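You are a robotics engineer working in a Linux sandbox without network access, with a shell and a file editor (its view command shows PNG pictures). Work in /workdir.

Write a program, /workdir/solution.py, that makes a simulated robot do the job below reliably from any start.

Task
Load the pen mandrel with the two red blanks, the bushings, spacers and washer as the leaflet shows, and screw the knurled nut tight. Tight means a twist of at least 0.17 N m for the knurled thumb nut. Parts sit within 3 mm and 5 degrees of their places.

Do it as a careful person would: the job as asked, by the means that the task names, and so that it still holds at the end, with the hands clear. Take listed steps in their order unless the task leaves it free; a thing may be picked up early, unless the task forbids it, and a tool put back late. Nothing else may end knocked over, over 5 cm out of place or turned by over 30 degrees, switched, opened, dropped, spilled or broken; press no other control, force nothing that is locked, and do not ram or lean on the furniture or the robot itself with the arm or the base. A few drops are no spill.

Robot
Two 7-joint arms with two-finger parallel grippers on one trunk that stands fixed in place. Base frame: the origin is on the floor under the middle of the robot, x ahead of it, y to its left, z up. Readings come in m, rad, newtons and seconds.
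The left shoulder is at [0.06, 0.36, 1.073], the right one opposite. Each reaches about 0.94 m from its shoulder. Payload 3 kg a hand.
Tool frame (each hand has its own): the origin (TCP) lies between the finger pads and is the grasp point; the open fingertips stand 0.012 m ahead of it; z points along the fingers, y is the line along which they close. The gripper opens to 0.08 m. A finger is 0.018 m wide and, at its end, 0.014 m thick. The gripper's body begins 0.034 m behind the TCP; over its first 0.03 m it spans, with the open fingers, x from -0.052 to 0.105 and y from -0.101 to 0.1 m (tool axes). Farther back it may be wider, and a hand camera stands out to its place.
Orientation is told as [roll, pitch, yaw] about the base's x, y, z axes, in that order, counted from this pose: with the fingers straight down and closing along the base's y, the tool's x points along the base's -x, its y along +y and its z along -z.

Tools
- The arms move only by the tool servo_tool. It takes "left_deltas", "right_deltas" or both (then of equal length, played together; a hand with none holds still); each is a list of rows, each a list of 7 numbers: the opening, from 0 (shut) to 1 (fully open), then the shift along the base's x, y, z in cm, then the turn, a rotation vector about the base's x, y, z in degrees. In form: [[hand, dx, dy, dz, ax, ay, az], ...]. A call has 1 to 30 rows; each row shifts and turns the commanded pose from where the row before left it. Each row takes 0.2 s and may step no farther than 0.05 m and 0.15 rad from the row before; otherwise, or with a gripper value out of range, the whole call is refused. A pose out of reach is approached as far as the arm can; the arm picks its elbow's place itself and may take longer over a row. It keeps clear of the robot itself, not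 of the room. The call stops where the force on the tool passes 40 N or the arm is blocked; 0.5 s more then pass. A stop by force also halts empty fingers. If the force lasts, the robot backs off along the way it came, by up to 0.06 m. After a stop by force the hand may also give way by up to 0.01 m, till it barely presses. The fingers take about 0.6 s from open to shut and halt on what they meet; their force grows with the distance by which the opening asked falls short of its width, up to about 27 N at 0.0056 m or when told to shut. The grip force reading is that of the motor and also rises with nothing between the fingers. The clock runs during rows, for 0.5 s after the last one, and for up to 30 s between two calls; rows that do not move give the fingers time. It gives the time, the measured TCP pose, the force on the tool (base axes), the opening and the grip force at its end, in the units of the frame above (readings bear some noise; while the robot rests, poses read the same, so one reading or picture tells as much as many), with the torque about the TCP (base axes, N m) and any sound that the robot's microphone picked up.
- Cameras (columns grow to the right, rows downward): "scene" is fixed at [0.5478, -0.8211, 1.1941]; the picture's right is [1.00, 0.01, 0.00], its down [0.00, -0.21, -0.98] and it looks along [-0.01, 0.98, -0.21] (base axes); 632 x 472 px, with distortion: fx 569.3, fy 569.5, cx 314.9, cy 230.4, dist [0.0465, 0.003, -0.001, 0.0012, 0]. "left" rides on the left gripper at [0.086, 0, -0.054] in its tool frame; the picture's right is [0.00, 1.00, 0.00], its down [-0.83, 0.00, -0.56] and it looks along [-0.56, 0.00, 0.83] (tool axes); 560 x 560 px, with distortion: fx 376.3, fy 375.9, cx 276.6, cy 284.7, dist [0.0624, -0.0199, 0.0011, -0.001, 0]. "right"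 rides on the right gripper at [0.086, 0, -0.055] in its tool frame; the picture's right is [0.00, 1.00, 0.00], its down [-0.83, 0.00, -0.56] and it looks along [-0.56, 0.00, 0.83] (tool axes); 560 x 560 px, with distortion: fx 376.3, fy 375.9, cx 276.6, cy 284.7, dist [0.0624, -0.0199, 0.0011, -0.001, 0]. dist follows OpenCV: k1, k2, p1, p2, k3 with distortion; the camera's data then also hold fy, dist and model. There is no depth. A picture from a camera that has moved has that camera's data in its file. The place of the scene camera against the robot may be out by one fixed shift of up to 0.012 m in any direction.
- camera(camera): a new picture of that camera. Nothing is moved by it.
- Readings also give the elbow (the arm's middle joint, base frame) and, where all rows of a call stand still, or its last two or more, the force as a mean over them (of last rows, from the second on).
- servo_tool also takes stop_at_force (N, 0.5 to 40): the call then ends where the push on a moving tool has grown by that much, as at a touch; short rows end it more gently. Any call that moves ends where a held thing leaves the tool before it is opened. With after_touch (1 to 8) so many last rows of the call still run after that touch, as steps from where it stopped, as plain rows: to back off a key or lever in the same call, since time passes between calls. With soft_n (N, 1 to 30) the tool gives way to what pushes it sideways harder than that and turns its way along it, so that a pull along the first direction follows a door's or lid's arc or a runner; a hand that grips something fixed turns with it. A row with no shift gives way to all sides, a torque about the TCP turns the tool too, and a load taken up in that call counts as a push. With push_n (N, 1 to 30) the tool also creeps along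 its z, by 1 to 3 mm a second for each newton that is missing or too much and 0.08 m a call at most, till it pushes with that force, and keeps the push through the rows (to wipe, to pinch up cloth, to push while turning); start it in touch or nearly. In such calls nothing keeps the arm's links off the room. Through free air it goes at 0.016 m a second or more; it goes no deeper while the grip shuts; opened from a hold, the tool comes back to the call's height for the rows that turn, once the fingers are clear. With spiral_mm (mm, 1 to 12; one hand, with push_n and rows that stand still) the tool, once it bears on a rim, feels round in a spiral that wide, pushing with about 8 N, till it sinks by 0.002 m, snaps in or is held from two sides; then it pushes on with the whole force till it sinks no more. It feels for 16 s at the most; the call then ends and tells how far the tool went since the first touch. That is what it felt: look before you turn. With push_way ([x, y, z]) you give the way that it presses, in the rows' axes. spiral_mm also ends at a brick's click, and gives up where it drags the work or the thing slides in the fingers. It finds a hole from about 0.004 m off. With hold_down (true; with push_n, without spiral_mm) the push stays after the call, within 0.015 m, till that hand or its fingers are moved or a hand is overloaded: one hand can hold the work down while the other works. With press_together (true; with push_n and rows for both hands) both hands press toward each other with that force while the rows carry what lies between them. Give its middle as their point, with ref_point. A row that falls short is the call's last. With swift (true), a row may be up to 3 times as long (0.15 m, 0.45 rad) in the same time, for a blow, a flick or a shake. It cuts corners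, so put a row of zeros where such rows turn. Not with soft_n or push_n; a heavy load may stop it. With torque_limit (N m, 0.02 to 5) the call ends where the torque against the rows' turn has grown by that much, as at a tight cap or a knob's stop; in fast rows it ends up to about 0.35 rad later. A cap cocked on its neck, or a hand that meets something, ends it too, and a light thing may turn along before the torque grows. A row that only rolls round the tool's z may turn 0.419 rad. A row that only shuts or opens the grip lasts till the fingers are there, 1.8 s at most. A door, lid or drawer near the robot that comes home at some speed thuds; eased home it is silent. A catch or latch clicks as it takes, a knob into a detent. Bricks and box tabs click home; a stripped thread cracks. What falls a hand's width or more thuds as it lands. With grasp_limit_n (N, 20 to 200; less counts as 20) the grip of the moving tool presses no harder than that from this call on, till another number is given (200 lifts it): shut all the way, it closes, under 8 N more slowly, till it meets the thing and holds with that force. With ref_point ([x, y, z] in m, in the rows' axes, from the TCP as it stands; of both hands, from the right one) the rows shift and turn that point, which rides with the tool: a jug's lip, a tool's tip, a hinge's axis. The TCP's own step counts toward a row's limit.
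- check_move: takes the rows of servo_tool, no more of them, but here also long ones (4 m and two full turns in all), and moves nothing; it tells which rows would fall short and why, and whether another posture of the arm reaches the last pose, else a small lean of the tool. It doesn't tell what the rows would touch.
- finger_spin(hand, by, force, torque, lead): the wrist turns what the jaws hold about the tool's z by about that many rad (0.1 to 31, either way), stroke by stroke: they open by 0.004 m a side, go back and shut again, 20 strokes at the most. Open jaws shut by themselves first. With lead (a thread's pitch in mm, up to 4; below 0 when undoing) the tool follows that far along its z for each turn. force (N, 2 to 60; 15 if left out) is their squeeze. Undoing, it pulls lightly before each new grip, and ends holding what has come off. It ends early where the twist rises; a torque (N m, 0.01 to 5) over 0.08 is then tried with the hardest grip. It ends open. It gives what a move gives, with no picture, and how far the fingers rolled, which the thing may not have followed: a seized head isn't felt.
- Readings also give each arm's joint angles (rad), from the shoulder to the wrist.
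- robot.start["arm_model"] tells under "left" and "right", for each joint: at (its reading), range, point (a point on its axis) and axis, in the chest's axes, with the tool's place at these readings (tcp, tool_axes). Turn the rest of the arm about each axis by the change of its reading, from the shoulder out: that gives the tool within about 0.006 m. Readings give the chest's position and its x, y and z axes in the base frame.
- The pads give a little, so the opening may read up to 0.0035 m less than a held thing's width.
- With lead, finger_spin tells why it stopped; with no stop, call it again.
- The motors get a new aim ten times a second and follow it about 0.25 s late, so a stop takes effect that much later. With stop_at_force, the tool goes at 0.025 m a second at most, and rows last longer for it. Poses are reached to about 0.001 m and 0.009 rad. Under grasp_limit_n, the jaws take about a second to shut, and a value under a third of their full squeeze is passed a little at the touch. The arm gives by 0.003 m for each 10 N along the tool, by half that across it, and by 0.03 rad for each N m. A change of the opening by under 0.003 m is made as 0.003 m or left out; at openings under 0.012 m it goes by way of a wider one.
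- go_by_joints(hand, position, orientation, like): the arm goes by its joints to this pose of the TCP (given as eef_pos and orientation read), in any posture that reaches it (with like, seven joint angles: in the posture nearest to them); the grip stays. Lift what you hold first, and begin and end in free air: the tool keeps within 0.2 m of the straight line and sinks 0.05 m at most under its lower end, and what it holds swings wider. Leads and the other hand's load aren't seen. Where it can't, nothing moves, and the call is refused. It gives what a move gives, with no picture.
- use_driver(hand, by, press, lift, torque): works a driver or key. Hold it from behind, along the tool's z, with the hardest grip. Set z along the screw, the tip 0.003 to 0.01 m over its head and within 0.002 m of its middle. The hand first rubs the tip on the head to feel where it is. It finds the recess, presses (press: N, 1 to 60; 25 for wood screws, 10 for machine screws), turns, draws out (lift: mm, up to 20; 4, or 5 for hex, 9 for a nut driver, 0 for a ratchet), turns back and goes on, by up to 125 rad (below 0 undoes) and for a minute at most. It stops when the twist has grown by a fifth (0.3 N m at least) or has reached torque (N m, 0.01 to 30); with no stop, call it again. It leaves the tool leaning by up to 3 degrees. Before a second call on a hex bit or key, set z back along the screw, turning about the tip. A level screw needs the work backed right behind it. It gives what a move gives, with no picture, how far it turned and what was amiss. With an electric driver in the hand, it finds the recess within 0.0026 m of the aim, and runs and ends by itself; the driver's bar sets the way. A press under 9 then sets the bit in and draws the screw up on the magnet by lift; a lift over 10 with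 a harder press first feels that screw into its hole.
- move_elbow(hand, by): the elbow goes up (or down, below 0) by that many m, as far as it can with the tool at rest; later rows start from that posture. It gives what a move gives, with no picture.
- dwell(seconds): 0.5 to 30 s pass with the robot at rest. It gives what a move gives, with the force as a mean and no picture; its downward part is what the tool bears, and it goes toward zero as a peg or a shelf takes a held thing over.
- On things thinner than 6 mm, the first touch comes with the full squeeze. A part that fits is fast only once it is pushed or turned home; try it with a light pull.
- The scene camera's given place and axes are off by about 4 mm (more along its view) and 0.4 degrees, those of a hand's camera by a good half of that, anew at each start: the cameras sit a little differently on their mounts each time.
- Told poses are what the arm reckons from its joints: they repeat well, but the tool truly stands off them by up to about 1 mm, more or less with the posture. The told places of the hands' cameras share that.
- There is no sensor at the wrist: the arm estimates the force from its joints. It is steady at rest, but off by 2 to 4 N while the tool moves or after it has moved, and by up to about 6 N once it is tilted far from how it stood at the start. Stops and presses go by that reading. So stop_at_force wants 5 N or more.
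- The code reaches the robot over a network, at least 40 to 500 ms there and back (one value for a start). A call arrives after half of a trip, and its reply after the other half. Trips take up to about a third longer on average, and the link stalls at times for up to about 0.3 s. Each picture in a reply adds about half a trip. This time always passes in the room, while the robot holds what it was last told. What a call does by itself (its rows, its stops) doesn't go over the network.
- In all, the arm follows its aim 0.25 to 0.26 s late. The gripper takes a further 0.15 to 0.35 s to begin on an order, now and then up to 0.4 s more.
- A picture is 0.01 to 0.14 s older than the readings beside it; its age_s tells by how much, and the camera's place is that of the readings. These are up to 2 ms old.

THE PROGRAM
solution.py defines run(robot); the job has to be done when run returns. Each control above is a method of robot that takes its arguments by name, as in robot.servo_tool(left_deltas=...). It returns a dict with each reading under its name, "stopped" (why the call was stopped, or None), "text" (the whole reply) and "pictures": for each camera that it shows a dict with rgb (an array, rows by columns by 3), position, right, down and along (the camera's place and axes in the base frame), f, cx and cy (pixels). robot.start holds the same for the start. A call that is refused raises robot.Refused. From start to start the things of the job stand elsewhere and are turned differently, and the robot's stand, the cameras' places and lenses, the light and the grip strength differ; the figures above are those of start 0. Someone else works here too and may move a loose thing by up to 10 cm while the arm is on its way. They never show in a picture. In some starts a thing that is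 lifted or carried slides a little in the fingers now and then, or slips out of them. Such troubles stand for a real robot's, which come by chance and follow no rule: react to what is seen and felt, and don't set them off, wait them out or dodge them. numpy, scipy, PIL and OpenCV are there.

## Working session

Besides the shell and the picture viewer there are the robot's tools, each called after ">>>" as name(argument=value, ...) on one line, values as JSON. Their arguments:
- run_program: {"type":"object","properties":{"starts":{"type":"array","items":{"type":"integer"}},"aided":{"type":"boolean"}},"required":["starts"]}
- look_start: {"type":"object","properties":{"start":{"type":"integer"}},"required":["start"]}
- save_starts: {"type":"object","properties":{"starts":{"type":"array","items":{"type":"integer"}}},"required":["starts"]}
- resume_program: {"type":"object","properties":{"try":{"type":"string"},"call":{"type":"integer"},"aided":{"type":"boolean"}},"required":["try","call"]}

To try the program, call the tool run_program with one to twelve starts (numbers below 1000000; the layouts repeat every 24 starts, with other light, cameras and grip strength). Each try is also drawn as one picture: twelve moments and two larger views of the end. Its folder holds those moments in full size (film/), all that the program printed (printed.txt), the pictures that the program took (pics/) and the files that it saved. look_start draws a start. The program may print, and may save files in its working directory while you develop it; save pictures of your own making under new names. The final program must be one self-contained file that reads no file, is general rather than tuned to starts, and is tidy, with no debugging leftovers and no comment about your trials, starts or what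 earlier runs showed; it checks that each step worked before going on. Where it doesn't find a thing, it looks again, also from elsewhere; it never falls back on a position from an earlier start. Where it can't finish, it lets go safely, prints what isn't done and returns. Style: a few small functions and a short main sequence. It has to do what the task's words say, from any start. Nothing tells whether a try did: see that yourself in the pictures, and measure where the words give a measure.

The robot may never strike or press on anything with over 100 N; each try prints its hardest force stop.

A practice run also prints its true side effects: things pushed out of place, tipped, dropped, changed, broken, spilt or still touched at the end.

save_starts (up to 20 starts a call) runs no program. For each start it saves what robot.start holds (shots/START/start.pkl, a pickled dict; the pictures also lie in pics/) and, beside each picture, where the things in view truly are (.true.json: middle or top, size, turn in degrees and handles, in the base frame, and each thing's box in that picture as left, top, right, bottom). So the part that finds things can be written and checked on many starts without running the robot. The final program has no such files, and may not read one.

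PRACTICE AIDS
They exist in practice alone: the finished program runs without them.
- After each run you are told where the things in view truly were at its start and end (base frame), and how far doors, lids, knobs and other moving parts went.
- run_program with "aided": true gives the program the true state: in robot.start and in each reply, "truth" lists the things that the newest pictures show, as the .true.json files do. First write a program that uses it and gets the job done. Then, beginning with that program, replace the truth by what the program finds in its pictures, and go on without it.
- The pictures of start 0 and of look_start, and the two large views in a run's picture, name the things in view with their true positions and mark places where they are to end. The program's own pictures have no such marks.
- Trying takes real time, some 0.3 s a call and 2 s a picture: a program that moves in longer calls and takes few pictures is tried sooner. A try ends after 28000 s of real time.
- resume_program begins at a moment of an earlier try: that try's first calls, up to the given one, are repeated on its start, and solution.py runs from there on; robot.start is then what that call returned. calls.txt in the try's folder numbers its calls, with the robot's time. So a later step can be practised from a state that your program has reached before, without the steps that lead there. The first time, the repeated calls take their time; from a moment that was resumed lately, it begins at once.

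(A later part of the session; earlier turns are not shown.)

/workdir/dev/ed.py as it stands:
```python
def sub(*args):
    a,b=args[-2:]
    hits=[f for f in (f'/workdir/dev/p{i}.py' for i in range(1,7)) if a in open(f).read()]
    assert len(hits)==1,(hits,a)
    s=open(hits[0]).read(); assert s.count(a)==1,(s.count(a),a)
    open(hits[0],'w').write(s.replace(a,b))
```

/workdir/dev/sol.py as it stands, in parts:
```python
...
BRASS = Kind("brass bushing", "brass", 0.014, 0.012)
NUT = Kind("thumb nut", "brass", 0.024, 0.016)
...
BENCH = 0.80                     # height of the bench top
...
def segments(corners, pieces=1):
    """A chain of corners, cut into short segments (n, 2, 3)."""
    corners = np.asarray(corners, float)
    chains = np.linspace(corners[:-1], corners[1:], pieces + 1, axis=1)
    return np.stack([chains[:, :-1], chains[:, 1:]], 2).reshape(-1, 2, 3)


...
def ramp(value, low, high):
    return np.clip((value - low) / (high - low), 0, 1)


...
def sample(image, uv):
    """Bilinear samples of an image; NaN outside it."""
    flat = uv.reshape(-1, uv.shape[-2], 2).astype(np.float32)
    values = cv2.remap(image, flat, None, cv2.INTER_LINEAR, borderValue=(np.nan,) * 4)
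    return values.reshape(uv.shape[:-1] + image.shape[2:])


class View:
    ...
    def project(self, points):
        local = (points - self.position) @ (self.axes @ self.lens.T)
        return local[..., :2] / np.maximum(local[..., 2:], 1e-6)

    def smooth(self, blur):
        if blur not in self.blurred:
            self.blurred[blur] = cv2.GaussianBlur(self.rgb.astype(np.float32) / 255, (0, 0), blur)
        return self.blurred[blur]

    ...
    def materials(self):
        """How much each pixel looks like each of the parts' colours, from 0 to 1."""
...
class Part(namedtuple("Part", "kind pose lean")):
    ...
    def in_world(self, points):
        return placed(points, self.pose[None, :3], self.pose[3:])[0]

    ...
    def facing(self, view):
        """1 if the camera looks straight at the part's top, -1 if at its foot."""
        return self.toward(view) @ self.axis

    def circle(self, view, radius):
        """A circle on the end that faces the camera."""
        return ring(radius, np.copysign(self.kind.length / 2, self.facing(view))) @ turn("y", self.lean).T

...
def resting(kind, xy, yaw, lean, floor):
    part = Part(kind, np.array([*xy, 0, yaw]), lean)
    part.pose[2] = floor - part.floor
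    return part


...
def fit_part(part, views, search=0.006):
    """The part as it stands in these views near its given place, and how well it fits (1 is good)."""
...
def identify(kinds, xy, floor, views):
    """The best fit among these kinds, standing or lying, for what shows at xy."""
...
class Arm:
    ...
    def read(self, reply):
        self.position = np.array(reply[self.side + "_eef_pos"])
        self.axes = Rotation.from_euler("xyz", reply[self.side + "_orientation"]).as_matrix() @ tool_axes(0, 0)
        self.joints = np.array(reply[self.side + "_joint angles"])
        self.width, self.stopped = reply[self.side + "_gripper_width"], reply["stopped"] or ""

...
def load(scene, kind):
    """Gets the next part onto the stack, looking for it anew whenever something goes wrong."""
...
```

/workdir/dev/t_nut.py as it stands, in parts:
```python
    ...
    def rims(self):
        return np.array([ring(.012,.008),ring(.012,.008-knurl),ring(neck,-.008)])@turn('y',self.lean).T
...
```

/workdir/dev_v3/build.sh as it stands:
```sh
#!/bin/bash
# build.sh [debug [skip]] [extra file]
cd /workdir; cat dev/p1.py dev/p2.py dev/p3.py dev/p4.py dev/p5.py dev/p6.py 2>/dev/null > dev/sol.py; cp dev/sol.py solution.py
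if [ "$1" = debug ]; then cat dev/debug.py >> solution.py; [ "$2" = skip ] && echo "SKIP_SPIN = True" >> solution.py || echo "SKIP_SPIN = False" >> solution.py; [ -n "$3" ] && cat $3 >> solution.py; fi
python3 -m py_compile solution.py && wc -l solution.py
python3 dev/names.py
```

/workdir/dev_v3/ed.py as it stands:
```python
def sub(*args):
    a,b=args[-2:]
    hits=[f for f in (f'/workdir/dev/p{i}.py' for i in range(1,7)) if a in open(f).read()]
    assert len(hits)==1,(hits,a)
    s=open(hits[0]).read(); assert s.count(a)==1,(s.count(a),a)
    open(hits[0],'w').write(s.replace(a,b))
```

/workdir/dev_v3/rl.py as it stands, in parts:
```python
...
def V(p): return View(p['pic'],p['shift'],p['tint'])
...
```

```bash
cd /workdir && cat dev/p6.py; cat dev/debug.py dev/res.sh dev/x_resume.py dev/t_nut.py
```

```text
# ---------------------------------------------------------------- handling

def check_hold(arm, kind):
    if not arm.holds():
        raise Setback(f"the {kind.name} slipped from the fingers")


def approach(scene, part, grip):
    """Lowers the open fingers round the part, looking again on the way. Gives the part as seen from near.

    If it proves to be another part, or to rest in another way, the hand stays above it.
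    """
    arm, seen, fit, views = grip.arm, part, 1, []
    scene.call_up(arm, grip.pose, grip.opening, grip.joints)
    for height in (0.1, 0.045, 0.0):
        arm.move(raised(grip.pose + np.append(seen.pose - part.pose, 0), height), stop_at_force=15 if height else 9)
        view = arm.look()
        if scene.in_sight(part, view):
            views.append(view)
            seen, fit = fit_part(seen, [view] if height else views, 0.006 if height else 0.002)
        if views and 0 < height < 0.1:
            kinds = [kind for kind in dict.fromkeys(ORDER) if kind.colour == part.kind.colour]
            other, other_fit = identify(kinds, seen.pose[:2], part.floor, views)
            if other_fit > SURE and not other.is_like(part):
                return other
        if fit < (0.45 if height == 0.1 else 0.63) or np.linalg.norm(seen.pose[:2] - part.pose[:2]) > 0.009:
            raise Setback(f"the {part.kind.name} is no longer where it was")
    return seen


def pick(part, grip):
    """Closes the fingers on the part between them and lifts it. Gives its middle in the tool frame."""
    arm = grip.arm
    held = (part.pose[:3] - arm.position) @ arm.axes * (1, 0, 1) - (AIM_SHORT, 0, 0)
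    arm.set_opening(0.0)
    if not min(part.kind.width, part.kind.length) - 0.002 < arm.width < grip.opening - SLACK + 0.002:
        arm.set_opening(grip.opening)
        raise Setback(f"the fingers did not close squarely on the {part.kind.name}")
    arm.move(raised(arm.pose, 0.06), step=0.02)
    check_hold(arm, part.kind)
    return held


def put_down(way):
    arm = way.arm
    arm.go(arm.above(way.pose, HEADROOM), way.joints)
    arm.move(raised(way.pose, 0.1), raised(way.pose, 0.07), step=0.02)
    arm.move(raised(way.pose, 0.015), stop_at_force=12)
    arm.try_move(way.pose, step=0.002, stop_at_force=8)
    arm.set_opening(way.opening)


def put_back(grip):
    """Returns whatever the hand still holds to where it came from, or else sets it straight down."""
    arm = grip.arm
    arm.set_opening(arm.opening)
    if arm.holds():
        with contextlib.suppress(Setback):
            put_down(grip)
    if arm.holds():
        arm.try_move(raised(arm.pose, grip.pose[2] - arm.position[2]), stop_at_force=8)
        arm.set_opening(grip.opening)


def thread(scene, goal, kind, held):
    """Brings the held part over the shaft's tip, lowers it until the shaft is well inside it, and lets go.

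    If the part bears on the tip, the hand feels round for the bore, and aims better from then on.
    """
    arm, attitude = goal.arm, goal.pose[3:]
    touch = np.append(arm.tip + arm.bias + kind.length / 2 * UP - tool_axes(*attitude) @ held, attitude)
    passing = max(touch[2] + 0.022, clear_height(attitude[1]), clear_height(arm.attitude[1]))
    arm.move(raised(arm.pose, passing - arm.position[2]), raised(touch, passing - touch[2]), raised(touch, 0.014))
    offsets = 0.0015 * lattice(range(-3, 4), range(-1, 2), [0])
    for offset in sorted(offsets, key=lambda off: np.hypot(off[0], 1.8 * off[1])) @ turn("z", attitude[0]).T:
        aim = touch + np.append(offset, (0, 0))
        arm.try_move(raised(aim, arm.position[2] - touch[2]), raised(aim, -0.008 if kind is NUT else -0.01),
                     step=0.002, stop_at_force=10)
        check_hold(arm, kind)
        if touch[2] - arm.position[2] > (0.004 if kind is NUT else 0.006):
            arm.bias = np.clip(arm.bias + offset / 2, -0.001, 0.001)
            if kind is not NUT:
                lowest = max(TIP - 0.022, touch[2] - TIP + scene.stack_top() + 0.002)
                arm.try_move(raised(arm.pose, lowest - arm.position[2]), step=0.004, stop_at_force=20)
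            return arm.set_opening(kind.width + SLACK)
        arm.move(raised(arm.pose, 0.007), step=0.004)
    raise Setback(f"the {kind.name} did not go onto the shaft")


def bring(scene, kind):
    """Takes a part of this kind one step on: True if onto the shaft, False if only nearer to it."""
    parts = [part for part in scene.parts if part.kind is kind]
    if not parts:
        raise Setback(f"no {kind.name} is to be seen")
    part, grip, goal, there = plan_loading(scene, parts) or plan_shift(scene, parts)
    try:
        seen = approach(scene, part, grip)
        scene.forget(part)
        if not seen.is_like(part):
            scene.parts.append(seen)
            return False
        held = pick(seen, grip)
        if there:
            put_down(goal)
            scene.parts.append(there)
        else:
            thread(scene, goal, kind, held)
        return not there
    except Setback:
        scene.failed_grips.append(grip)
        put_back(grip)
        raise


def on_stack(scene, kind, empty):
    """Whether the next place on the shaft looks otherwise now than in the views in which it was empty."""
    floor = scene.stack_top() + (NUT_RUN if kind is NUT else 0)
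    body = np.concatenate([ring(0.42 * kind.width, floor + share * kind.length) for share in (0.2, 0.45, 0.7, 0.95)])
    body[:, :2] += scene.watcher.tip[:2]
    before, after = (np.log([sample(view.smooth(1), view.project(body)) + 0.05 for view in views])
                     for views in (empty, scene.look_at_stack()))
    return np.linalg.norm(after - before, axis=-1).mean() > 0.45


def load(scene, kind):
    """Gets the next part onto the stack, looking for it anew whenever something goes wrong."""
    empty = scene.stack_views
    for _ in range(10):
        try:
            if not bring(scene, kind):
                continue
        except Setback as why:
            print("Trying again:", why)
        if insist(on_stack, scene, kind, empty):
            return
        scene.list_parts(insist(scene.survey))
    raise Setback(f"the {kind.name} is not on the mandrel")


def skew_of_blank(scene, kind):
    """How far the top blank is turned from square with the mandrel's foot, in the newest views of the stack."""
    guesses = [resting(kind, scene.watcher.tip[:2], scene.yaw + off, 0, scene.stack_top()) for off in (0, 0.5, -0.5)]
    blank, _ = best_fit(guesses, scene.stack_views, 0)
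    return (blank.pose[3] - scene.yaw + np.pi / 4) % (np.pi / 2) - np.pi / 4


def square_up(scene, kind):
    """Turns the blank on the shaft, taking it from the side, until it stands square with the mandrel's foot."""
    for _ in range(4):
        skew = skew_of_blank(scene, kind)
        if abs(skew) < np.radians(2.2):
            return
        height = scene.stack_top() + kind.length - 0.012
        way = roomiest(way_to_shaft(scene, arm, height, tilt, 0, scene.yaw + skew / 2, np.pi / 2)
                       for arm in scene.lookouts for tilt in (1.05, 1.2))
        if not way:
            break
        half = np.array([0, 0, 0, skew / 2, 0])
        scene.call_up(way.arm, way.pose, way.opening, way.joints)
        way.arm.move(raised(way.pose, TIP + 0.03 - height), step=0.02)
        way.arm.move(way.pose, way.pose + half, stop_at_force=12)
        way.arm.set_opening(0.0)
        way.arm.try_move(np.append(way.arm.position, way.pose[3:] - half[3:]), stop_at_force=20)
        way.arm.set_opening(way.opening)
        way.arm.move(way.pose, raised(way.pose, TIP + 0.03 - height), step=0.02)
        scene.look_at_stack()
    raise Setback(f"the {kind.name} does not stand square")


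def gap_under_nut(scene):
    guesses = [resting(NUT, scene.watcher.tip[:2], 0, 0, scene.stack_top() + gap) for gap in np.arange(-2, 9) / 1000]
    return best_fit(guesses, scene.look_at_stack(), 0)[0].floor - scene.stack_top()


def tighten(scene):
    """Spins the nut down the thread until it stalls, nips it up, and checks that it holds and sits on the stack."""
    height = scene.stack_top() + gap_under_nut(scene) + NUT.length - 0.003
    way = roomiest(way_to_shaft(scene, arm, height, 0.0, 0.6 * arm.inward) for arm in scene.lookouts)
    if not way:
        raise Setback("no hand can turn the nut from above")
    arm = way.arm
    scene.call_up(arm, way.pose, NUT.width + SLACK, way.joints)
    arm.move(arm.above(way.pose))
    arm.move(raised(way.pose, 0.008), stop_at_force=10)
    arm.move(way.pose, stop_at_force=10)
    if any(arm.screw(31, TIGHT) for _ in range(4)):
        arm.screw(1.5, TWIST)
    if not arm.screw(1.5, TIGHT) or gap_under_nut(scene) > 0.0025:
        raise Setback("the nut is not tight")


def insist(step, *arguments):
    """Does a step, and twice more if it does not work."""
    for _ in range(2):
        try:
            return step(*arguments)
        except Setback as why:
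            print("Trying again:", why)
    return step(*arguments)


def run(robot):
    scene = Scene([Arm(robot, "right"), Arm(robot, "left")])
    try:
        insist(scene.explore)
        for kind in ORDER:
            load(scene, kind)
            if kind.colour == "red":
                insist(square_up, scene, kind)
            if kind is NUT:
                insist(tighten, scene)
            scene.loaded.append(kind)
    except Setback as why:
        print(f"Not done: {why}. Still to be fitted:", ", ".join(kind.name for kind in ORDER[len(scene.loaded):]))
    for arm in scene.arms:
        with contextlib.suppress(Setback):
            insist(arm.park)


# ================= DEV ONLY
import pickle as _pk, time as _tm
np.set_printoptions(suppress=True, linewidth=200)
_LOG = open('dbg.txt', 'w'); _S = dict(t=0, n=0, truth=None, tag='', k=0)
_PICS = open('pics.pkl', 'wb')
def _p(*a): print(f"[{_S['n']} {_S['t']}]", *a, file=_LOG, flush=True)
def _f(x):
    if isinstance(x, Part): return f"<{x.kind.name} {x.pose[:3].round(4)} {np.degrees(x.pose[3]):.1f} lean {np.degrees(x.lean):.0f}>"
    if isinstance(x, Kind): return x.name
    if isinstance(x, Arm): return x.side
    if isinstance(x, Way): return f"<{x.arm.side} h{np.degrees(x.pose[3]):.0f} t{np.degrees(x.pose[4]):.0f} s{x.joints[2]:.1f} m{x.merit*1000:.1f}>"
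    if isinstance(x, (Scene, View)): return ''
    if isinstance(x, list) and x and isinstance(x[0], View): return ''
    if isinstance(x, (list, tuple)): return '(' + ' '.join(_f(y) for y in x).strip() + ')'
    if isinstance(x, np.ndarray): return str(x.round(4))
    if isinstance(x, (float, np.floating)): return f"{x:.3f}"
    return str(x)
def _wrap(name, tag=False, quiet=None):
    if name not in globals(): return
    f = globals()[name]
    def g(*a, **k):
        if quiet and (_S.get(quiet) or _S.get('find_parts') or _S.get('skew_of_blank') or _S.get('gap_under_nut')): return f(*a, **k)
        if tag: _S['tag'] = name + ' ' + _f(a); _p('>', _S['tag'])
        _S[name] = 1
        try: r = f(*a, **k)
        except Setback as e: _p('SETBACK in', name, str(e)[:170]); raise
        finally: _S[name] = 0
        _p(' ', name, '=', _f(r)); return r
    globals()[name] = g
for _n in ('approach', 'pick', 'thread', 'on_stack', 'tighten', 'put_down', 'square_up'): _wrap(_n, True)
for _n in ('fit_tip', 'fit_block', 'camera_shift', 'plan_shift', 'find_parts', 'change', 'skew_of_blank', 'gap_under_nut', 'find_shaft'): _wrap(_n)
_wrap('fit_part', quiet='identify'); _wrap('identify', quiet='find_parts')
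_look = Arm.look
def _lk(self):
    v = _look(self)
    _pk.dump(dict(side=self.side, pos=self.position, axes=self.axes, width=self.width, pic=v.picture, shift=self.shift, tint=self.tint, tag=_S['tag'], truth=_S['truth'], n=_S['n'], tip=self.tip), _PICS); _PICS.flush()
    for t in _S['truth'] or []:
        d = (np.array(t['centre']) - self.position) @ self.axes
        if np.linalg.norm(d) < 0.04 and self.opening == 0: _p('   TRUE held', t['name'], (d * 1000).round(1), 'tilt', t['tilt'], 'w', self.width)
    return v
Arm.look = _lk
_tmv = Arm.try_move
def _tv(self, *a, **k):
    r = _tmv(self, *a, **k); position = a[-1][:3]
    if _S.get('thread') and len(a) == 3: self.look()
    if not r or _S['tag'].startswith('thread'): _p('   move', self.side, r, self.position, 'err', ((self.position - position) * 1000).round(1), _S['r'][self.side + '_wrist_force'], (self.stopped or '')[11:75])
    return r
Arm.try_move = _tv
class _R:
    def __init__(s, r):
        s._r = r; s.start = dict(r.start); s.Refused = r.Refused
        if 'arm_model' not in s.start:
            s.start.update(r.dwell(seconds=0.5)); s.start['arm_model'] = _pk.load(open('/workdir/shots/0/start.pkl', 'rb'))['arm_model']
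    def __getattr__(s, n):
        def call(**k):
            if n == 'finger_spin' and SKIP_SPIN: k['by'] = 0.3
            r = getattr(s._r, n)(**k); _S['n'] += 1; _S['t'] = r.get('time_s', _S['t']); _S['truth'] = r.get('truth')
            if 'time_s' in r: _S['r'] = r
            if 'heard' in r: _p('   heard', r['heard'])
            for key in r:
                if 'reach' in key: _p('   ', key, r[key])
            if n == 'finger_spin':
                _p('   spin', r[k['hand'] + '_eef_pos'], r[k['hand'] + '_orientation'], r.get('fingers rolled'), r[k['hand'] + '_ft_torque'], r[k['hand'] + '_wrist_force'], r['stopped'])
                if SKIP_SPIN: r['stopped'] = 'torque asked for'
            return r
        return call
_run = run
def run(robot):
    t = _tm.time()
    try: _run(_R(robot))
    except Exception as e:
        import traceback; _p('CRASH', traceback.format_exc()); print('CRASH', repr(e)[:100])
    _p('END real', round(_tm.time() - t), 'cpu', round(_tm.process_time()))
#!/bin/bash
# res.sh OLD LOADED COUNT : debug build for resume_program
cd /workdir; (cat dev/x_resume.py; echo "OLD, LOADED, COUNT = '$1', $2, $3") > tmp/x.py; dev/build.sh debug noskip tmp/x.py
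def _explore(self):
    P=[]
    with open(f'/workdir/runs/{OLD}/pics.pkl','rb') as f:
        for _ in range(20): P.append(_pk.load(f))
    for arm in self.arms:
        p=[p for p in P if p['side']==arm.side]
        shots=[(View(q['pic']),pad_outline(q['width'])@q['axes'].T+q['pos']) for q in p[:4]]
        arm.shift,arm.tint=camera_shift(shots),wood_tint([v for v,_ in shots])
    cal={a.side:(a.shift,a.tint) for a in self.arms}
    views=[View(p['pic'],*cal[p['side']]) for p in P[:8]]
    self.surveys=1; self.shaft=find_shaft(views); self.leaflet=find_leaflet(views,self.shaft)
    self.loaded=ORDER[:LOADED]
    [self.measure_mandrel(arm) for arm in self.arms[::-1]]
    self.inside=find_bench(views,self.shaft,self.yaw)
    self.list_parts(self.survey())
def _run(robot):
    scene = Scene([Arm(robot, "right"), Arm(robot, "left")]); _explore(scene)
    for kind in ORDER[LOADED:LOADED+COUNT]:
        load(scene, kind)
        if kind.colour == "red": insist(square_up, scene, kind)
        if kind is NUT: insist(tighten, scene)
        scene.loaded.append(kind)
exec(open('dev/rl.py').read())
import re,os
if not os.path.exists('tmp/nuts.pkl'):
    C=[]
    for d in sorted(glob.glob('runs/018_*')+glob.glob('runs/02[04]_*')):
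        P=pics(d[5:])
        for l in open(d+'/dbg.txt'):
            m=re.search(r'> pick \(.*?<thumb nut \[([^\]]*)\] (\S+) lean (\d+)',l) if d[5:8]=='018' else re.search(r'approach = <thumb nut \[([^\]]*)\] (\S+) lean (\d+)',l)
            if not m: continue
            n=int(l[1:].split()[0]); ps=[p for p in P if (n<p['n']<=n+14 and p['tag'].startswith('pick') if d[5:8]=='018' else n-5<p['n']<=n)][:3]
            xyz=np.array(m[1].split(),float); t=[t['tilt'] for p in P if abs(p['n']-n)<16 for t in p['truth'] if t['name'].startswith('knur') and np.linalg.norm(t['centre']-xyz)<.01]
            if d.endswith('123') and n>450: t=[180]
            if len(ps)==3 and t: C.append((d,n,xyz,t[0],ps))
    pickle.dump(C,open('tmp/nuts.pkl','wb'))
C=pickle.load(open('tmp/nuts.pkl','rb'))
C=[c for c in C if c[3]>20]+[c for c in C if c[3]<20][:6]
C=[c[:4]+([V(p) for p in c[4]],) for c in C]
print([c[3] for c in C])
def model(neck,knurl):
    def rims(self):
        return np.array([ring(.012,.008),ring(.012,.008-knurl),ring(neck,-.008)])@turn('y',self.lean).T
    Part.rims=rims
for neck,knurl in eval(sys.argv[1]):
    model(neck/1000,knurl/1000); R=[]
    for d,n,xyz,t,vs in C:
        if 20<t<160: continue
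        row=[]
        for w in (vs[:2],vs):
            a,b=(fit_part(resting(NUT,xyz[:2],0,l,BENCH),w,0.006)[1] for l in ((0,np.pi) if t<90 else (np.pi,0))); row+=[a,a-b]
        R.append([t]+row)
    R=np.array(R); u=R[:,0]>90
    print(neck,knurl,'down',R[u,1:].mean(0).round(2),R[u,1:].min(0).round(2),'up',R[~u,1:].mean(0).round(2),R[~u,1:].min(0).round(2))
```

```bash
cd /workdir && cat dev/rl.py && cat > tmp/c123.py <<'E'
exec(open('dev/rl.py').read())
C=pickle.load(open('tmp/nuts.pkl','rb'))
print([(c[0][5:],c[1],c[3]) for c in C if c[3]>20])
rows=[]
for d,n,xyz,t,ps in [c for c in C if c[3]>160]+[c for c in C if c[3]<20][:2]:
    row=[]
    for p in ps:
        v=V(p); uv=v.project(xyz[None])[0]; r=int(0.022*376/np.linalg.norm(xyz-v.position))
        im=cv2.getRectSubPix(v.rgb,(2*r,2*r),tuple(map(float,uv))); row.append(cv2.resize(im,(200,200),interpolation=cv2.INTER_CUBIC))
        m=cv2.getRectSubPix(v.materials['brass'].astype(np.float32),(2*r,2*r),tuple(map(float,uv))); row.append(np.repeat((cv2.resize(m,(200,200))*255).astype(np.uint8)[...,None],3,2))
    rows.append(np.hstack(row))
cv2.imwrite('tmp/nuts_a.png',np.vstack(rows)[...,::-1])
E
python3 tmp/c123.py
```

```text
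import sys,pickle,glob; sys.path.insert(0,'/workdir/dev')
from mont import mont
exec(open('/workdir/dev/sol.py').read())
np.set_printoptions(suppress=True, linewidth=200, precision=4)
def pics(run):
    out=[]
    with open(f'/workdir/runs/{run}/pics.pkl','rb') as f:
        while True:
            try: out.append(pickle.load(f))
            except Exception: break
    return out
def V(p): return View(p['pic'],p['shift'],p['tint'])
NAMES={'black spacer':SPACER,'steel bushing':STEEL,'long drilled blank':LONG,'brass bushing':BRASS,'short drilled blank':SHORT,'thick white washer':WASHER,'knurled thumb nut':NUT}
[('018_start28', 351, 90), ('018_start35', 455, 180), ('018_start35', 560, 180), ('018_start35', 613, 180), ('018_start35', 668, 180), ('018_start35', 720, 180), ('018_start35', 773, 180), ('024_start121', 320, 180), ('024_start123', 468, 180), ('024_start126', 352, 90), ('024_start126', 372, 90), ('024_start126', 470, 90)]
```

View /workdir/tmp/nuts_a.png

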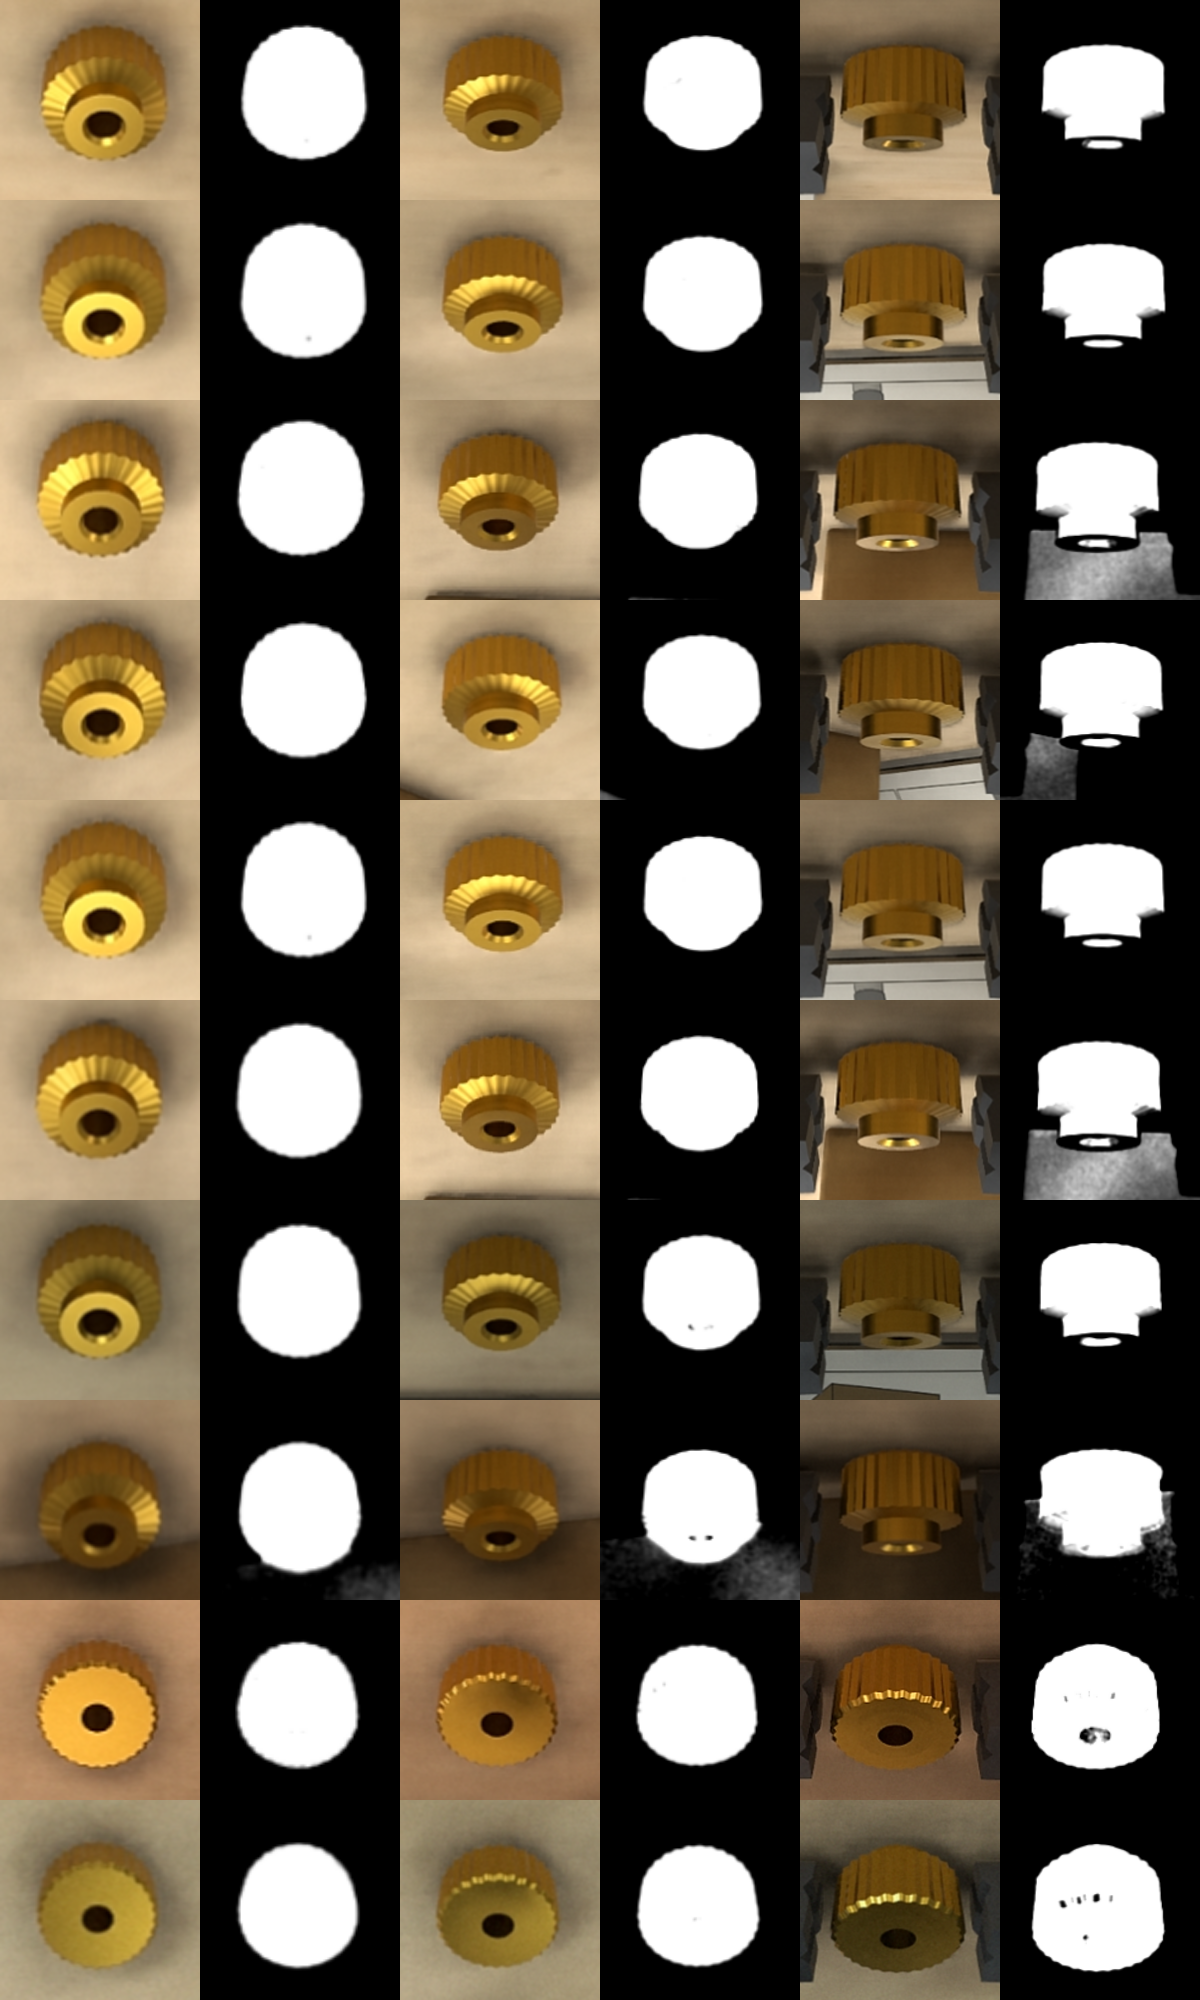

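```bash
cd /workdir && cat > tmp/c124.py <<'E'
exec(open('dev/rl.py').read())
C=pickle.load(open('tmp/nuts.pkl','rb'))
def rough(part,view):
    face=part.rims()[0 if part.facing(view)>0 else -1]
    mid=face[:-1].mean(0)
    circ=mid+0.75*(segments(face,48//(len(face)-1))[:,0]-mid)
    g=np.log(sample(view.smooth(0.7),view.project(part.in_world(circ))).mean(-1)+0.02)
    return np.abs(g-np.roll(g,1)).mean()
for d,n,xyz,t,ps in sorted(C,key=lambda c:-c[3]):
    if 20<t<160: continue
    vs=[V(p) for p in ps[:2]]
    (u,fu),(dn,fd)=(fit_part(resting(NUT,xyz[:2],0,l,BENCH),vs,0.006) for l in (0,np.pi))
    print(d[5:],t,'up %.2f'%fu,np.round([rough(u,v) for v in vs],3),'down %.2f'%fd,np.round([rough(dn,v) for v in vs],3))
E
python3 tmp/c124.py
```

```text
018_start35 180 up 0.99 [0.058 0.04 ] down 1.42 [0.009 0.006]
018_start35 180 up 0.96 [0.05 0.06] down 1.44 [0.004 0.004]
018_start35 180 up 1.00 [0.051 0.063] down 1.43 [0.009 0.009]
018_start35 180 up 0.97 [0.09  0.045] down 1.44 [0.009 0.005]
018_start35 180 up 0.96 [0.049 0.06 ] down 1.44 [0.004 0.004]
018_start35 180 up 0.99 [0.064 0.065] down 1.44 [0.009 0.009]
024_start121 180 up 0.95 [0.06  0.053] down 1.42 [0.006 0.005]
024_start123 180 up 1.07 [0.065 0.094] down 1.11 [0.008 0.014]
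018_start24 0 up 1.48 [0.006 0.028] down 0.89 [0.083 0.082]
018_start25 0 up 1.45 [0.017 0.025] down 0.84 [0.089 0.097]
018_start26 0 up 1.45 [0.01  0.012] down 0.88 [0.084 0.08 ]
018_start27 0 up 1.45 [0.012 0.013] down 0.79 [0.1 0.1]
018_start28 0 up 1.45 [0.013 0.01 ] down 0.85 [0.086 0.092]
018_start28 0 up 1.49 [0.007 0.009] down 0.89 [0.091 0.085]
018_start29 0 up 1.49 [0.006 0.013] down 0.93 [0.055 0.075]
018_start31 0 up 1.44 [0.007 0.015] down 0.88 [0.058 0.075]
018_start32 0 up 1.46 [0.011 0.016] down 0.87 [0.074 0.064]
018_start32 0 up 1.43 [0.007 0.012] down 0.89 [0.047 0.052]
018_start33 0 up 1.46 [0.006 0.014] down 0.88 [0.082 0.08 ]
018_start34 0 up 1.44 [0.015 0.014] down 0.83 [0.085 0.091]
018_start35 0 up 1.50 [0.006 0.027] down 0.91 [0.054 0.069]
018_start35 0 up 1.49 [0.008 0.015] down 0.99 [0.05  0.056]
020_start30 0 up 1.42 [0.004 0.018] down 0.91 [0.025 0.06 ]
020_start35 0 up 1.49 [0.007 0.023] down 0.93 [0.069 0.07 ]
020_start35 0 up 1.48 [0.008 0.015] down 0.95 [0.062 0.061]
020_start48 0 up 1.50 [0.008 0.026] down 1.00 [0.047 0.027]
020_start49 0 up 1.47 [0.012 0.016] down 0.90 [0.081 0.095]
020_start50 0 up 1.46 [0.006 0.019] down 0.86 [0.084 0.079]
020_start52 0 up 1.41 [0.011 0.006] down 0.80 [0.079 0.08 ]
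020_start53 0 up 1.48 [0.007 0.013] down 0.94 [0.039 0.055]
020_start55 0 up 1.43 [0.01  0.016] down 0.84 [0.067 0.083]
020_start56 0 up 1.48 [0.016 0.018] down 0.88 [0.082 0.08 ]
020_start57 0 up 1.46 [0.005 0.016] down 0.88 [0.083 0.082]
020_start58 0 up 1.41 [0.016 0.019] down 0.83 [0.076 0.076]
024_start120 0 up 1.46 [0.006 0.03 ] down 0.95 [0.036 0.067]
024_start121 0 up 1.47 [0.013 0.022] down 0.91 [0.081 0.097]
024_start121 0 up 1.42 [0.015 0.023] down 0.90 [0.068 0.074]
024_start122 0 up 1.45 [0.007 0.021] down 0.94 [0.033 0.039]
024_start123 0 up 1.45 [0.018 0.022] down 0.89 [0.082 0.076]
024_start124 0 up 1.42 [0.012 0.004] down 0.79 [0.086 0.09 ]
024_start125 0 up 1.46 [0.01 0.02] down 0.91 [0.066 0.082]
024_start126 0 up 1.49 [0.004 0.017] down 0.98 [0.036 0.066]
024_start127 0 up 1.44 [0.008 0.016] down 0.93 [0.049 0.077]
024_start128 0 up 1.48 [0.013 0.016] down 0.90 [0.074 0.073]
024_start129 0 up 1.51 [0.005 0.015] down 0.92 [0.077 0.081]
024_start130 0 up 1.50 [0.008 0.017] down 0.97 [0.032 0.041]
024_start131 0 up 1.49 [0.008 0.026] down 0.95 [0.055 0.064]
```

```bash
cd /workdir && grep -n "thumb nut" runs/024_start126/dbg.txt | cut -c1-220 | head -50; grep -n "move" runs/024_start126/dbg.txt | sed -n 1,200p | awk -F'[][]' '{split($2,a," "); if (a[1]>370 && a[1]<395) print}' | cut -c1-200
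```

```text
9:[50 71.7]   find_parts = ((1.122 <long blank [0.5754 0.0861 0.826 ] 7.7 lean 0>) (1.035 <short blank [0.4492 0.128  0.819 ] 99.7 lean 0>) (1.316 <thumb nut [ 0.6513 -0.1258  0.808 ] 0.0 lean 0>) (1.216 <brass bushing [
146:[270 485.0]   find_parts = ((1.314 <thumb nut [ 0.6513 -0.126   0.808 ] 0.0 lean 0>) (1.129 <white washer [ 0.7393 -0.2134  0.8045] 0.0 lean 0>))
163:[296 537.8] > approach (<thumb nut [ 0.6513 -0.126   0.808 ] 0.0 lean 0> <right h40 t0 s-0.0 m10.7>)
164:[301 551.1]   fit_part = (<thumb nut [ 0.6497 -0.1252  0.808 ] 0.0 lean 0> 1.548)
165:[303 554.2]   fit_part = (<thumb nut [ 0.649  -0.1256  0.808 ] 0.0 lean 0> 1.459)
166:[303 554.2]   identify = (<thumb nut [ 0.6494 -0.1254  0.808 ] 0.0 lean 0> 1.492)
167:[305 558.1]   fit_part = (<thumb nut [ 0.6492 -0.1254  0.808 ] 0.0 lean 0> 1.462)
168:[305 558.1]   approach = <thumb nut [ 0.6492 -0.1254  0.808 ] 0.0 lean 0>
169:[305 558.1] > pick (<thumb nut [ 0.6492 -0.1254  0.808 ] 0.0 lean 0> <right h40 t0 s-0.0 m10.7>)
171:[307 561.1] > thread (<right h45 t0 s0.0 m11.8> thumb nut [-0.0009 -0.      0.0054])
175:[310 563.6] > on_stack (thumb nut)
178:[341 602.9]   find_parts = ((0.800 <thumb nut [ 0.778  -0.0516  0.812 ] 254.5 lean 90>))
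179:[341 602.9]   plan_shift = (<thumb nut [ 0.778  -0.0516  0.812 ] 254.5 lean 90> <right h53 t20 s0.8 m-5.9> <right h98 t20 s0.2 m11.2> <thumb nut [ 0.74  -0.106  0.812] 299.5 lean 90>)
180:[341 602.9] > approach (<thumb nut [ 0.778  -0.0516  0.812 ] 254.5 lean 90> <right h53 t20 s0.8 m-5.9>)
181:[348 635.7]   fit_part = (<thumb nut [ 0.7759 -0.0501  0.812 ] 262.4 lean 90> 1.440)
182:[350 638.9]   fit_part = (<thumb nut [ 0.7756 -0.0501  0.812 ] 263.0 lean 90> 1.383)
183:[350 638.9]   identify = (<thumb nut [ 0.7758 -0.05    0.812 ] 261.1 lean 90> 1.409)
184:[352 642.9]   fit_part = (<thumb nut [ 0.7756 -0.0501  0.812 ] 262.5 lean 90> 1.316)
185:[352 642.9]   approach = <thumb nut [ 0.7756 -0.0501  0.812 ] 262.5 lean 90>
186:[352 642.9] > pick (<thumb nut [ 0.7756 -0.0501  0.812 ] 262.5 lean 90> <right h53 t20 s0.8 m-5.9>)
190:[362 663.4] > approach (<thumb nut [ 0.74  -0.106  0.812] 299.5 lean 90> <right h-60 t-30 s0.2 m6.5>)
191:[368 682.8]   fit_part = (<thumb nut [ 0.7408 -0.0972  0.812 ] 296.1 lean 90> 0.987)
192:[370 686.0]   fit_part = (<thumb nut [ 0.7403 -0.0975  0.812 ] 293.5 lean 90> 1.048)
193:[370 686.0]   identify = (<thumb nut [ 0.7407 -0.0974  0.812 ] 295.8 lean 90> 1.032)
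194:[372 689.9]   fit_part = (<thumb nut [ 0.7409 -0.0971  0.812 ] 295.8 lean 90> 1.049)
195:[372 689.9]   approach = <thumb nut [ 0.7409 -0.0971  0.812 ] 295.8 lean 90>
196:[372 689.9] > pick (<thumb nut [ 0.7409 -0.0971  0.812 ] 295.8 lean 90> <right h-60 t-30 s0.2 m6.5>)
198:[374 693.1] > thread (<right h30 t60 s-0.4 m10.9> thumb nut [-0.0031  0.      0.0038])
200:[376 699.8]    TRUE held knurled thumb nut [-0.7 -0.4  4.7] tilt 1 w 0.0241
244:[418 778.0] SETBACK in thread the thumb nut did not go onto the shaft
247:[427 798.5] > on_stack (thumb nut)
250:[459 842.3]   find_parts = ((0.843 <thumb nut [ 0.7385 -0.1028  0.812 ] 293.7 lean 90>))
251:[459 842.3] > approach (<thumb nut [ 0.7385 -0.1028  0.812 ] 293.7 lean 90> <right h-66 t-30 s0.2 m0.9>)
252:[466 865.3]   fit_part = (<thumb nut [ 0.7372 -0.1031  0.812 ] 302.7 lean 90> 0.831)
253:[468 868.5]   fit_part = (<thumb nut [ 0.7363 -0.1031  0.812 ] 297.4 lean 90> 1.026)
254:[468 868.5]   identify = (<thumb nut [ 0.7369 -0.1029  0.812 ] 300.3 lean 90> 0.951)
255:[470 872.5]   fit_part = (<thumb nut [ 0.7369 -0.1028  0.812 ] 300.3 lean 90> 1.002)
256:[470 872.5]   approach = <thumb nut [ 0.7369 -0.1028  0.812 ] 300.3 lean 90>
257:[470 872.5] > pick (<thumb nut [ 0.7369 -0.1028  0.812 ] 300.3 lean 90> <right h-66 t-30 s0.2 m0.9>)
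259:[472 875.7] > thread (<right h30 t60 s-0.4 m9.2> thumb nut [-0.0028  0.      0.0033])
261:[474 882.4]    TRUE held knurled thumb nut [-1.3 -0.2  4.3] tilt 1 w 0.0238
265:[476 886.8] > on_stack (thumb nut)
201:[376 699.8]    move right True [ 0.632  -0.0009  1.0368] err [0.4 0.9 0.6] [0.3, -1.9, -0.5] 
202:[377 703.3]    move right False [ 0.6321 -0.0017  1.0183] err [0.5 0.1 4.1] [0.1, -0.8, 1.4] row 14 (right hand): the force on the tool changed by as much as
203:[378 704.5]    move right True [ 0.6324 -0.0019  1.0258] err [ 0.3 -0.2  0.5] [0.4, -1.6, 0.0] 
204:[379 706.4]    move right False [ 0.6313 -0.0019  1.0233] err [1.  0.7 9.1] [2.3, -0.8, 1.1] row 7 (right hand): the force on the tool changed by as much as 
205:[380 707.6]    move right True [ 0.63   -0.0026  1.0299] err [-1.3 -0.7 -0.4] [0.2, -0.9, -0.1] 
206:[381 710.4]    move right False [ 0.6328 -0.0016  1.0185] err [-0.1 -0.5  4.3] [1.4, -1.2, 1.5] row 11 (right hand): the force on the tool changed by as much as
207:[382 711.6]    move right True [ 0.6326 -0.0016  1.0256] err [-0.2  0.   0.1] [0.5, -0.7, -0.6] 
208:[383 713.4]    move right False [ 0.6325 -0.0017  1.0188] err [0.2 1.4 4.6] [2.3, 1.8, 0.4] row 6 (right hand): the force on the tool changed by as much as 
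209:[384 714.6]    move right True [ 0.6327 -0.0028  1.0258] err [ 0.2 -1.1  0. ] [0.6, -2.1, 0.3] 
210:[385 717.0]    move right False [ 0.6324 -0.0017  1.0187] err [ 1.6 -1.2  4.5] [1.6, -1.1, 1.0] row 9 (right hand): the force on the tool changed by as much as 
211:[386 718.1]    move right True [ 0.6325 -0.0015  1.0259] err [0.1 0.2 0.2] [0.9, -1.3, -0.9] 
212:[387 720.0]    move right False [ 0.6286 -0.0032  1.0249] err [-0.4  0.1 10.7] [0.4, -1.2, 0.1] row 6 (right hand): the force on the tool changed by as much as 
213:[388 721.2]    move right True [ 0.6287 -0.0034  1.0327] err [ 0.1 -0.2  0.8] [0.2, -1.4, -1.0] 
214:[389 724.2]    move right False [ 0.6333 -0.0011  1.0234] err [-0.9 -0.8  9.2] [-1.7, -2.7, 0.6] row 12 (right hand): the force on the tool changed by as much as
215:[390 725.4]    move right True [ 0.6345 -0.      1.0306] err [1.2 1.1 0.2] [0.9, -1.6, 0.0] 
216:[391 727.9]    move right False [ 0.6311 -0.0045  1.025 ] err [ 0.1 -0.6 10.8] [1.2, -1.0, 1.2] row 10 (right hand): the force on the tool changed by as much as
217:[392 729.1]    move right True [ 0.6306 -0.0043  1.0318] err [-0.5  0.2 -0.2] [0.7, -1.5, -0.4] 
218:[393 731.6]    move right False [ 0.6311 -0.0017  1.0235] err [ 1.6 -0.4  9.3] [0.2, -2.0, 0.7] row 10 (right hand): the force on the tool changed by as much as
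219:[394 732.8]    move right True [ 0.6296 -0.0017  1.0302] err [-1.5  0.  -0.3] [0.7, -1.7, -0.6] 
```

```bash
cd /workdir && cat > tmp/e1.py <<'E'
import sys; sys.path.insert(0,'dev')
from ed import sub
sub('''    def hollow(self, view):
        """Whether the bore shows darker than the face all round it, from -1 to 1; 0 if seen edge on."""
        bore, face = (sample(view.smooth(0.7), view.project(self.in_world(self.circle(view, radius)))).mean(-1)
                      for radius in (0.002, 0.0048))
        darker = np.nan_to_num(np.tanh(3 * np.log((face + 0.02) / (bore + 0.02))))
        return np.sort(darker)[:len(darker) // 2].mean() * ramp(abs(self.facing(view)), 0.25, 0.55)
''','''    def end_light(self, view, radius):
        """The log brightness round a circle on the end that faces the camera."""
        return np.log(sample(view.smooth(0.7), view.project(self.in_world(self.circle(view, radius)))).mean(-1) + 0.02)

    def hollow(self, view):
        """Whether the near end shows a dark bore in a plain face, up to 1; 0 if seen edge on.

        Ribs where the nut's top should be belong to its other end.
        """
        darker = np.sort(np.nan_to_num(np.tanh(3 * (self.end_light(view, 0.0048) - self.end_light(view, 0.002)))))
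        ribs = np.nan_to_num(np.abs(np.diff(self.end_light(view, 0.008)))).mean()
        ribbed = ramp(ribs, 0.03, 0.07) if self.kind is NUT and self.facing(view) > 0 else 0
        return (darker[:len(darker) // 2].mean() - ribbed) * ramp(abs(self.facing(view)), 0.25, 0.55)
''')
E
python3 tmp/e1.py && dev/build.sh debug noskip && cat > tmp/c125.py <<'E'
exec(open('dev/rl.py').read())
C=pickle.load(open('tmp/nuts.pkl','rb'))
rough=lambda p,v: np.abs(np.diff(p.end_light(v,0.008))).mean()
for d,n,xyz,t,ps in sorted(C,key=lambda c:-c[3])[:30]:
    vs=[V(p) for p in ps[:2]]
    if 20<t<160: print(d[5:],t,identify([NUT,BRASS],xyz[:2],BENCH,vs)); continue
    (u,fu),(dn,fd)=(fit_part(resting(NUT,xyz[:2],0,l,BENCH),vs,0.006) for l in (0,np.pi))
    print(d[5:],t,'up %.2f'%fu,np.round([rough(u,v) for v in vs],3),'down %.2f'%fd)
E
python3 tmp/c125.py; cat dev/t_survey.py
python3 - <<'E'
import glob,re
out=[]
for d in sorted(glob.glob('/workdir/runs/02[0-4]_*')):
    on=False; L=[]
    for l in open(d+'/dbg.txt'):
        if '> ' in l and l.split('] ',1)[1].startswith('>'): on='> thread' in l and 'thumb nut' in l
        m=re.search(r'move \w+ False \[.*?\] err \[(.*?)\]',l)
        if on and m: L.append(round(8-float(m[1].split()[2]),1))
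    out.append(L[:4])
print(out)
E
```

```text
1280 solution.py
018_start35 180 up 0.74 [0.136 0.068] down 1.42
018_start35 180 up 0.71 [0.116 0.084] down 1.44
018_start35 180 up 0.75 [0.107 0.091] down 1.43
018_start35 180 up 0.72 [0.154 0.115] down 1.44
018_start35 180 up 0.71 [0.11 0.08] down 1.44
018_start35 180 up 0.74 [0.123 0.123] down 1.44
024_start121 180 up 0.70 [0.163 0.123] down 1.42
024_start123 180 up 0.82 [0.138 0.141] down 1.11
018_start28 90 (Part(kind=Kind(name='thumb nut', colour='brass', width=0.024, length=0.016), pose=array([ 0.7747, -0.0586,  0.812 ,  4.8274]), lean=1.5707963267948966), np.float64(1.4041183702647686))
024_start126 90 (Part(kind=Kind(name='thumb nut', colour='brass', width=0.024, length=0.016), pose=array([ 0.7758, -0.05  ,  0.812 ,  4.5613]), lean=1.5707963267948966), np.float64(1.4090155363082886))
024_start126 90 (Part(kind=Kind(name='thumb nut', colour='brass', width=0.024, length=0.016), pose=array([ 0.7407, -0.0973,  0.812 ,  5.1602]), lean=1.5707963267948966), np.float64(1.0304488929326832))
024_start126 90 (Part(kind=Kind(name='thumb nut', colour='brass', width=0.024, length=0.016), pose=array([ 0.737 , -0.1029,  0.812 ,  5.2435]), lean=1.5707963267948966), np.float64(0.9492491705073748))
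018_start24 0 up 1.41 [0.009 0.052] down 0.89
018_start25 0 up 1.43 [0.024 0.036] down 0.84
018_start26 0 up 1.45 [0.017 0.021] down 0.88
018_start27 0 up 1.45 [0.018 0.015] down 0.79
018_start28 0 up 1.45 [0.023 0.011] down 0.85
018_start28 0 up 1.49 [0.013 0.012] down 0.89
018_start29 0 up 1.49 [0.008 0.02 ] down 0.93
018_start31 0 up 1.44 [0.01  0.026] down 0.88
018_start32 0 up 1.46 [0.021 0.027] down 0.87
018_start32 0 up 1.43 [0.009 0.021] down 0.89
018_start33 0 up 1.46 [0.011 0.022] down 0.88
018_start34 0 up 1.44 [0.023 0.016] down 0.83
018_start35 0 up 1.45 [0.009 0.045] down 0.91
018_start35 0 up 1.49 [0.009 0.023] down 0.99
020_start30 0 up 1.41 [0.006 0.034] down 0.91
020_start35 0 up 1.48 [0.012 0.036] down 0.93
020_start35 0 up 1.48 [0.01 0.02] down 0.95
020_start48 0 up 1.46 [0.011 0.041] down 1.00
# far-survey test on recorded runs: python3 dev/t_survey.py run...
exec(open('dev/rl.py').read())
import types,time,os
from collections import defaultdict
def surveys(P):
    out=[];i=0
    while i+8<=len(P):
        g=P[i:i+8]
        if all(abs(p['pos'][2]-1.15)<0.01 for p in g) and g[0]['side']==g[3]['side']!=g[4]['side']: out.append(g); i+=8
        else: i+=1
    return out
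F=defaultdict(list)
_fp=find_parts
def find_parts(*a):
    r=_fp(*a); found.extend(r); return r
for run in sys.argv[1:]:
    P=pics(run); S=surveys(P)
    if not S: continue
    cal={p['side']:(p['shift'],p['tint']) for p in P if p['shift'].any()}
    if len(cal)<2:
        for side in ('left','right'):
            shots=[(View(p['pic']),pad_outline(p['width'])@p['axes'].T+p['pos']) for p in S[0] if p['side']==side]
            cal.setdefault(side,(camera_shift(shots),wood_tint([v for v,_ in shots])))
    sc=Scene([types.SimpleNamespace(shoulder=np.array([.06,y,1.07])) for y in (.36,-.36)])
    for n,g in enumerate(S[:int(os.environ.get('N',3))]):
        views=[View(p['pic'],*cal[p['side']]) for p in g]
        if n==0:
            sc.shaft=find_shaft(views); sc.leaflet=find_leaflet(views,sc.shaft); sc.yaw=round(sc.leaflet[3]/(np.pi/4))*np.pi/4; sc.inside=find_bench(views,sc.shaft,sc.yaw)
        T={(t['name'],tuple(np.round(t['centre'],2))):t for p in g for t in p['truth'] if t['name'] in NAMES}
        T=[t for t in T.values() if 0.79<t['centre'][2] and np.linalg.norm(sc.shaft-t['centre'][:2])>0.01]
        sc.loaded=ORDER[:len({round(t['centre'][2],2) for p in P if p['n']<g[0]['n'] for t in p['truth'] if t['name'] in NAMES and np.linalg.norm(sc.shaft-t['centre'][:2])<0.004 and 0.84<t['centre'][2]<1.0})]
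        found=[]; t0=time.time(); sc.list_parts(views); F['time',0].append([time.time()-t0,len(found)])
        hit=[]
        for fit,pt in found:
            if not any(pt is q for q in sc.parts): F['x '+pt.kind.name,bool(pt.lean),any(np.linalg.norm(pt.pose[:2]-t['centre'][:2])<.015 for t in T),pt.floor>.801].append([fit])
        for fit,pt in [f for f in found if any(f[1] is q for q in sc.parts)]:
            t=min(T,key=lambda t:np.linalg.norm(pt.pose[:3]-t['centre']),default=None); e=np.linalg.norm(pt.pose[:3]-t['centre'])*1000 if t else 99
            if e>5 or NAMES[t['name']] is not pt.kind: print(run,n,'FALSE',pt.kind.name,pt.pose.round(3),round(pt.lean,1),round(fit,2),t and t['name'],round(e)); continue
            hit.append(t['centre'])
            if abs(np.degrees(pt.lean)-t['tilt'])%180>20: print(run,n,'LEAN',pt.kind.name,round(pt.lean,1),t['tilt'],round(fit,2))
            F[pt.kind.name,bool(pt.lean)].append([fit,e])
        for t in T:
            if not any(np.linalg.norm(np.subtract(h,t['centre']))<.01 for h in hit): print(run,n,'MISSED',t['name'],t['centre'],t['tilt'])
for k,v in sorted(F.items()): print(*k,len(v),np.min(v,0).round(2),np.mean(v,0).round(2),np.max(v,0).round(2))
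[[2.2], [75.6], [], [], [], [], [], [], [], [], [], [], [], [], [], [], [0.3, 0.3], [103.8], [], [], [], [], [], [], [], [5.7], [], [], [], [6.0], [], [], [], [], [], [], [], [], [-0.7], [], [-0.1, -0.2], [], [], [31.7, 3.9, -1.1, 3.7], [], [], [], [], []]
```

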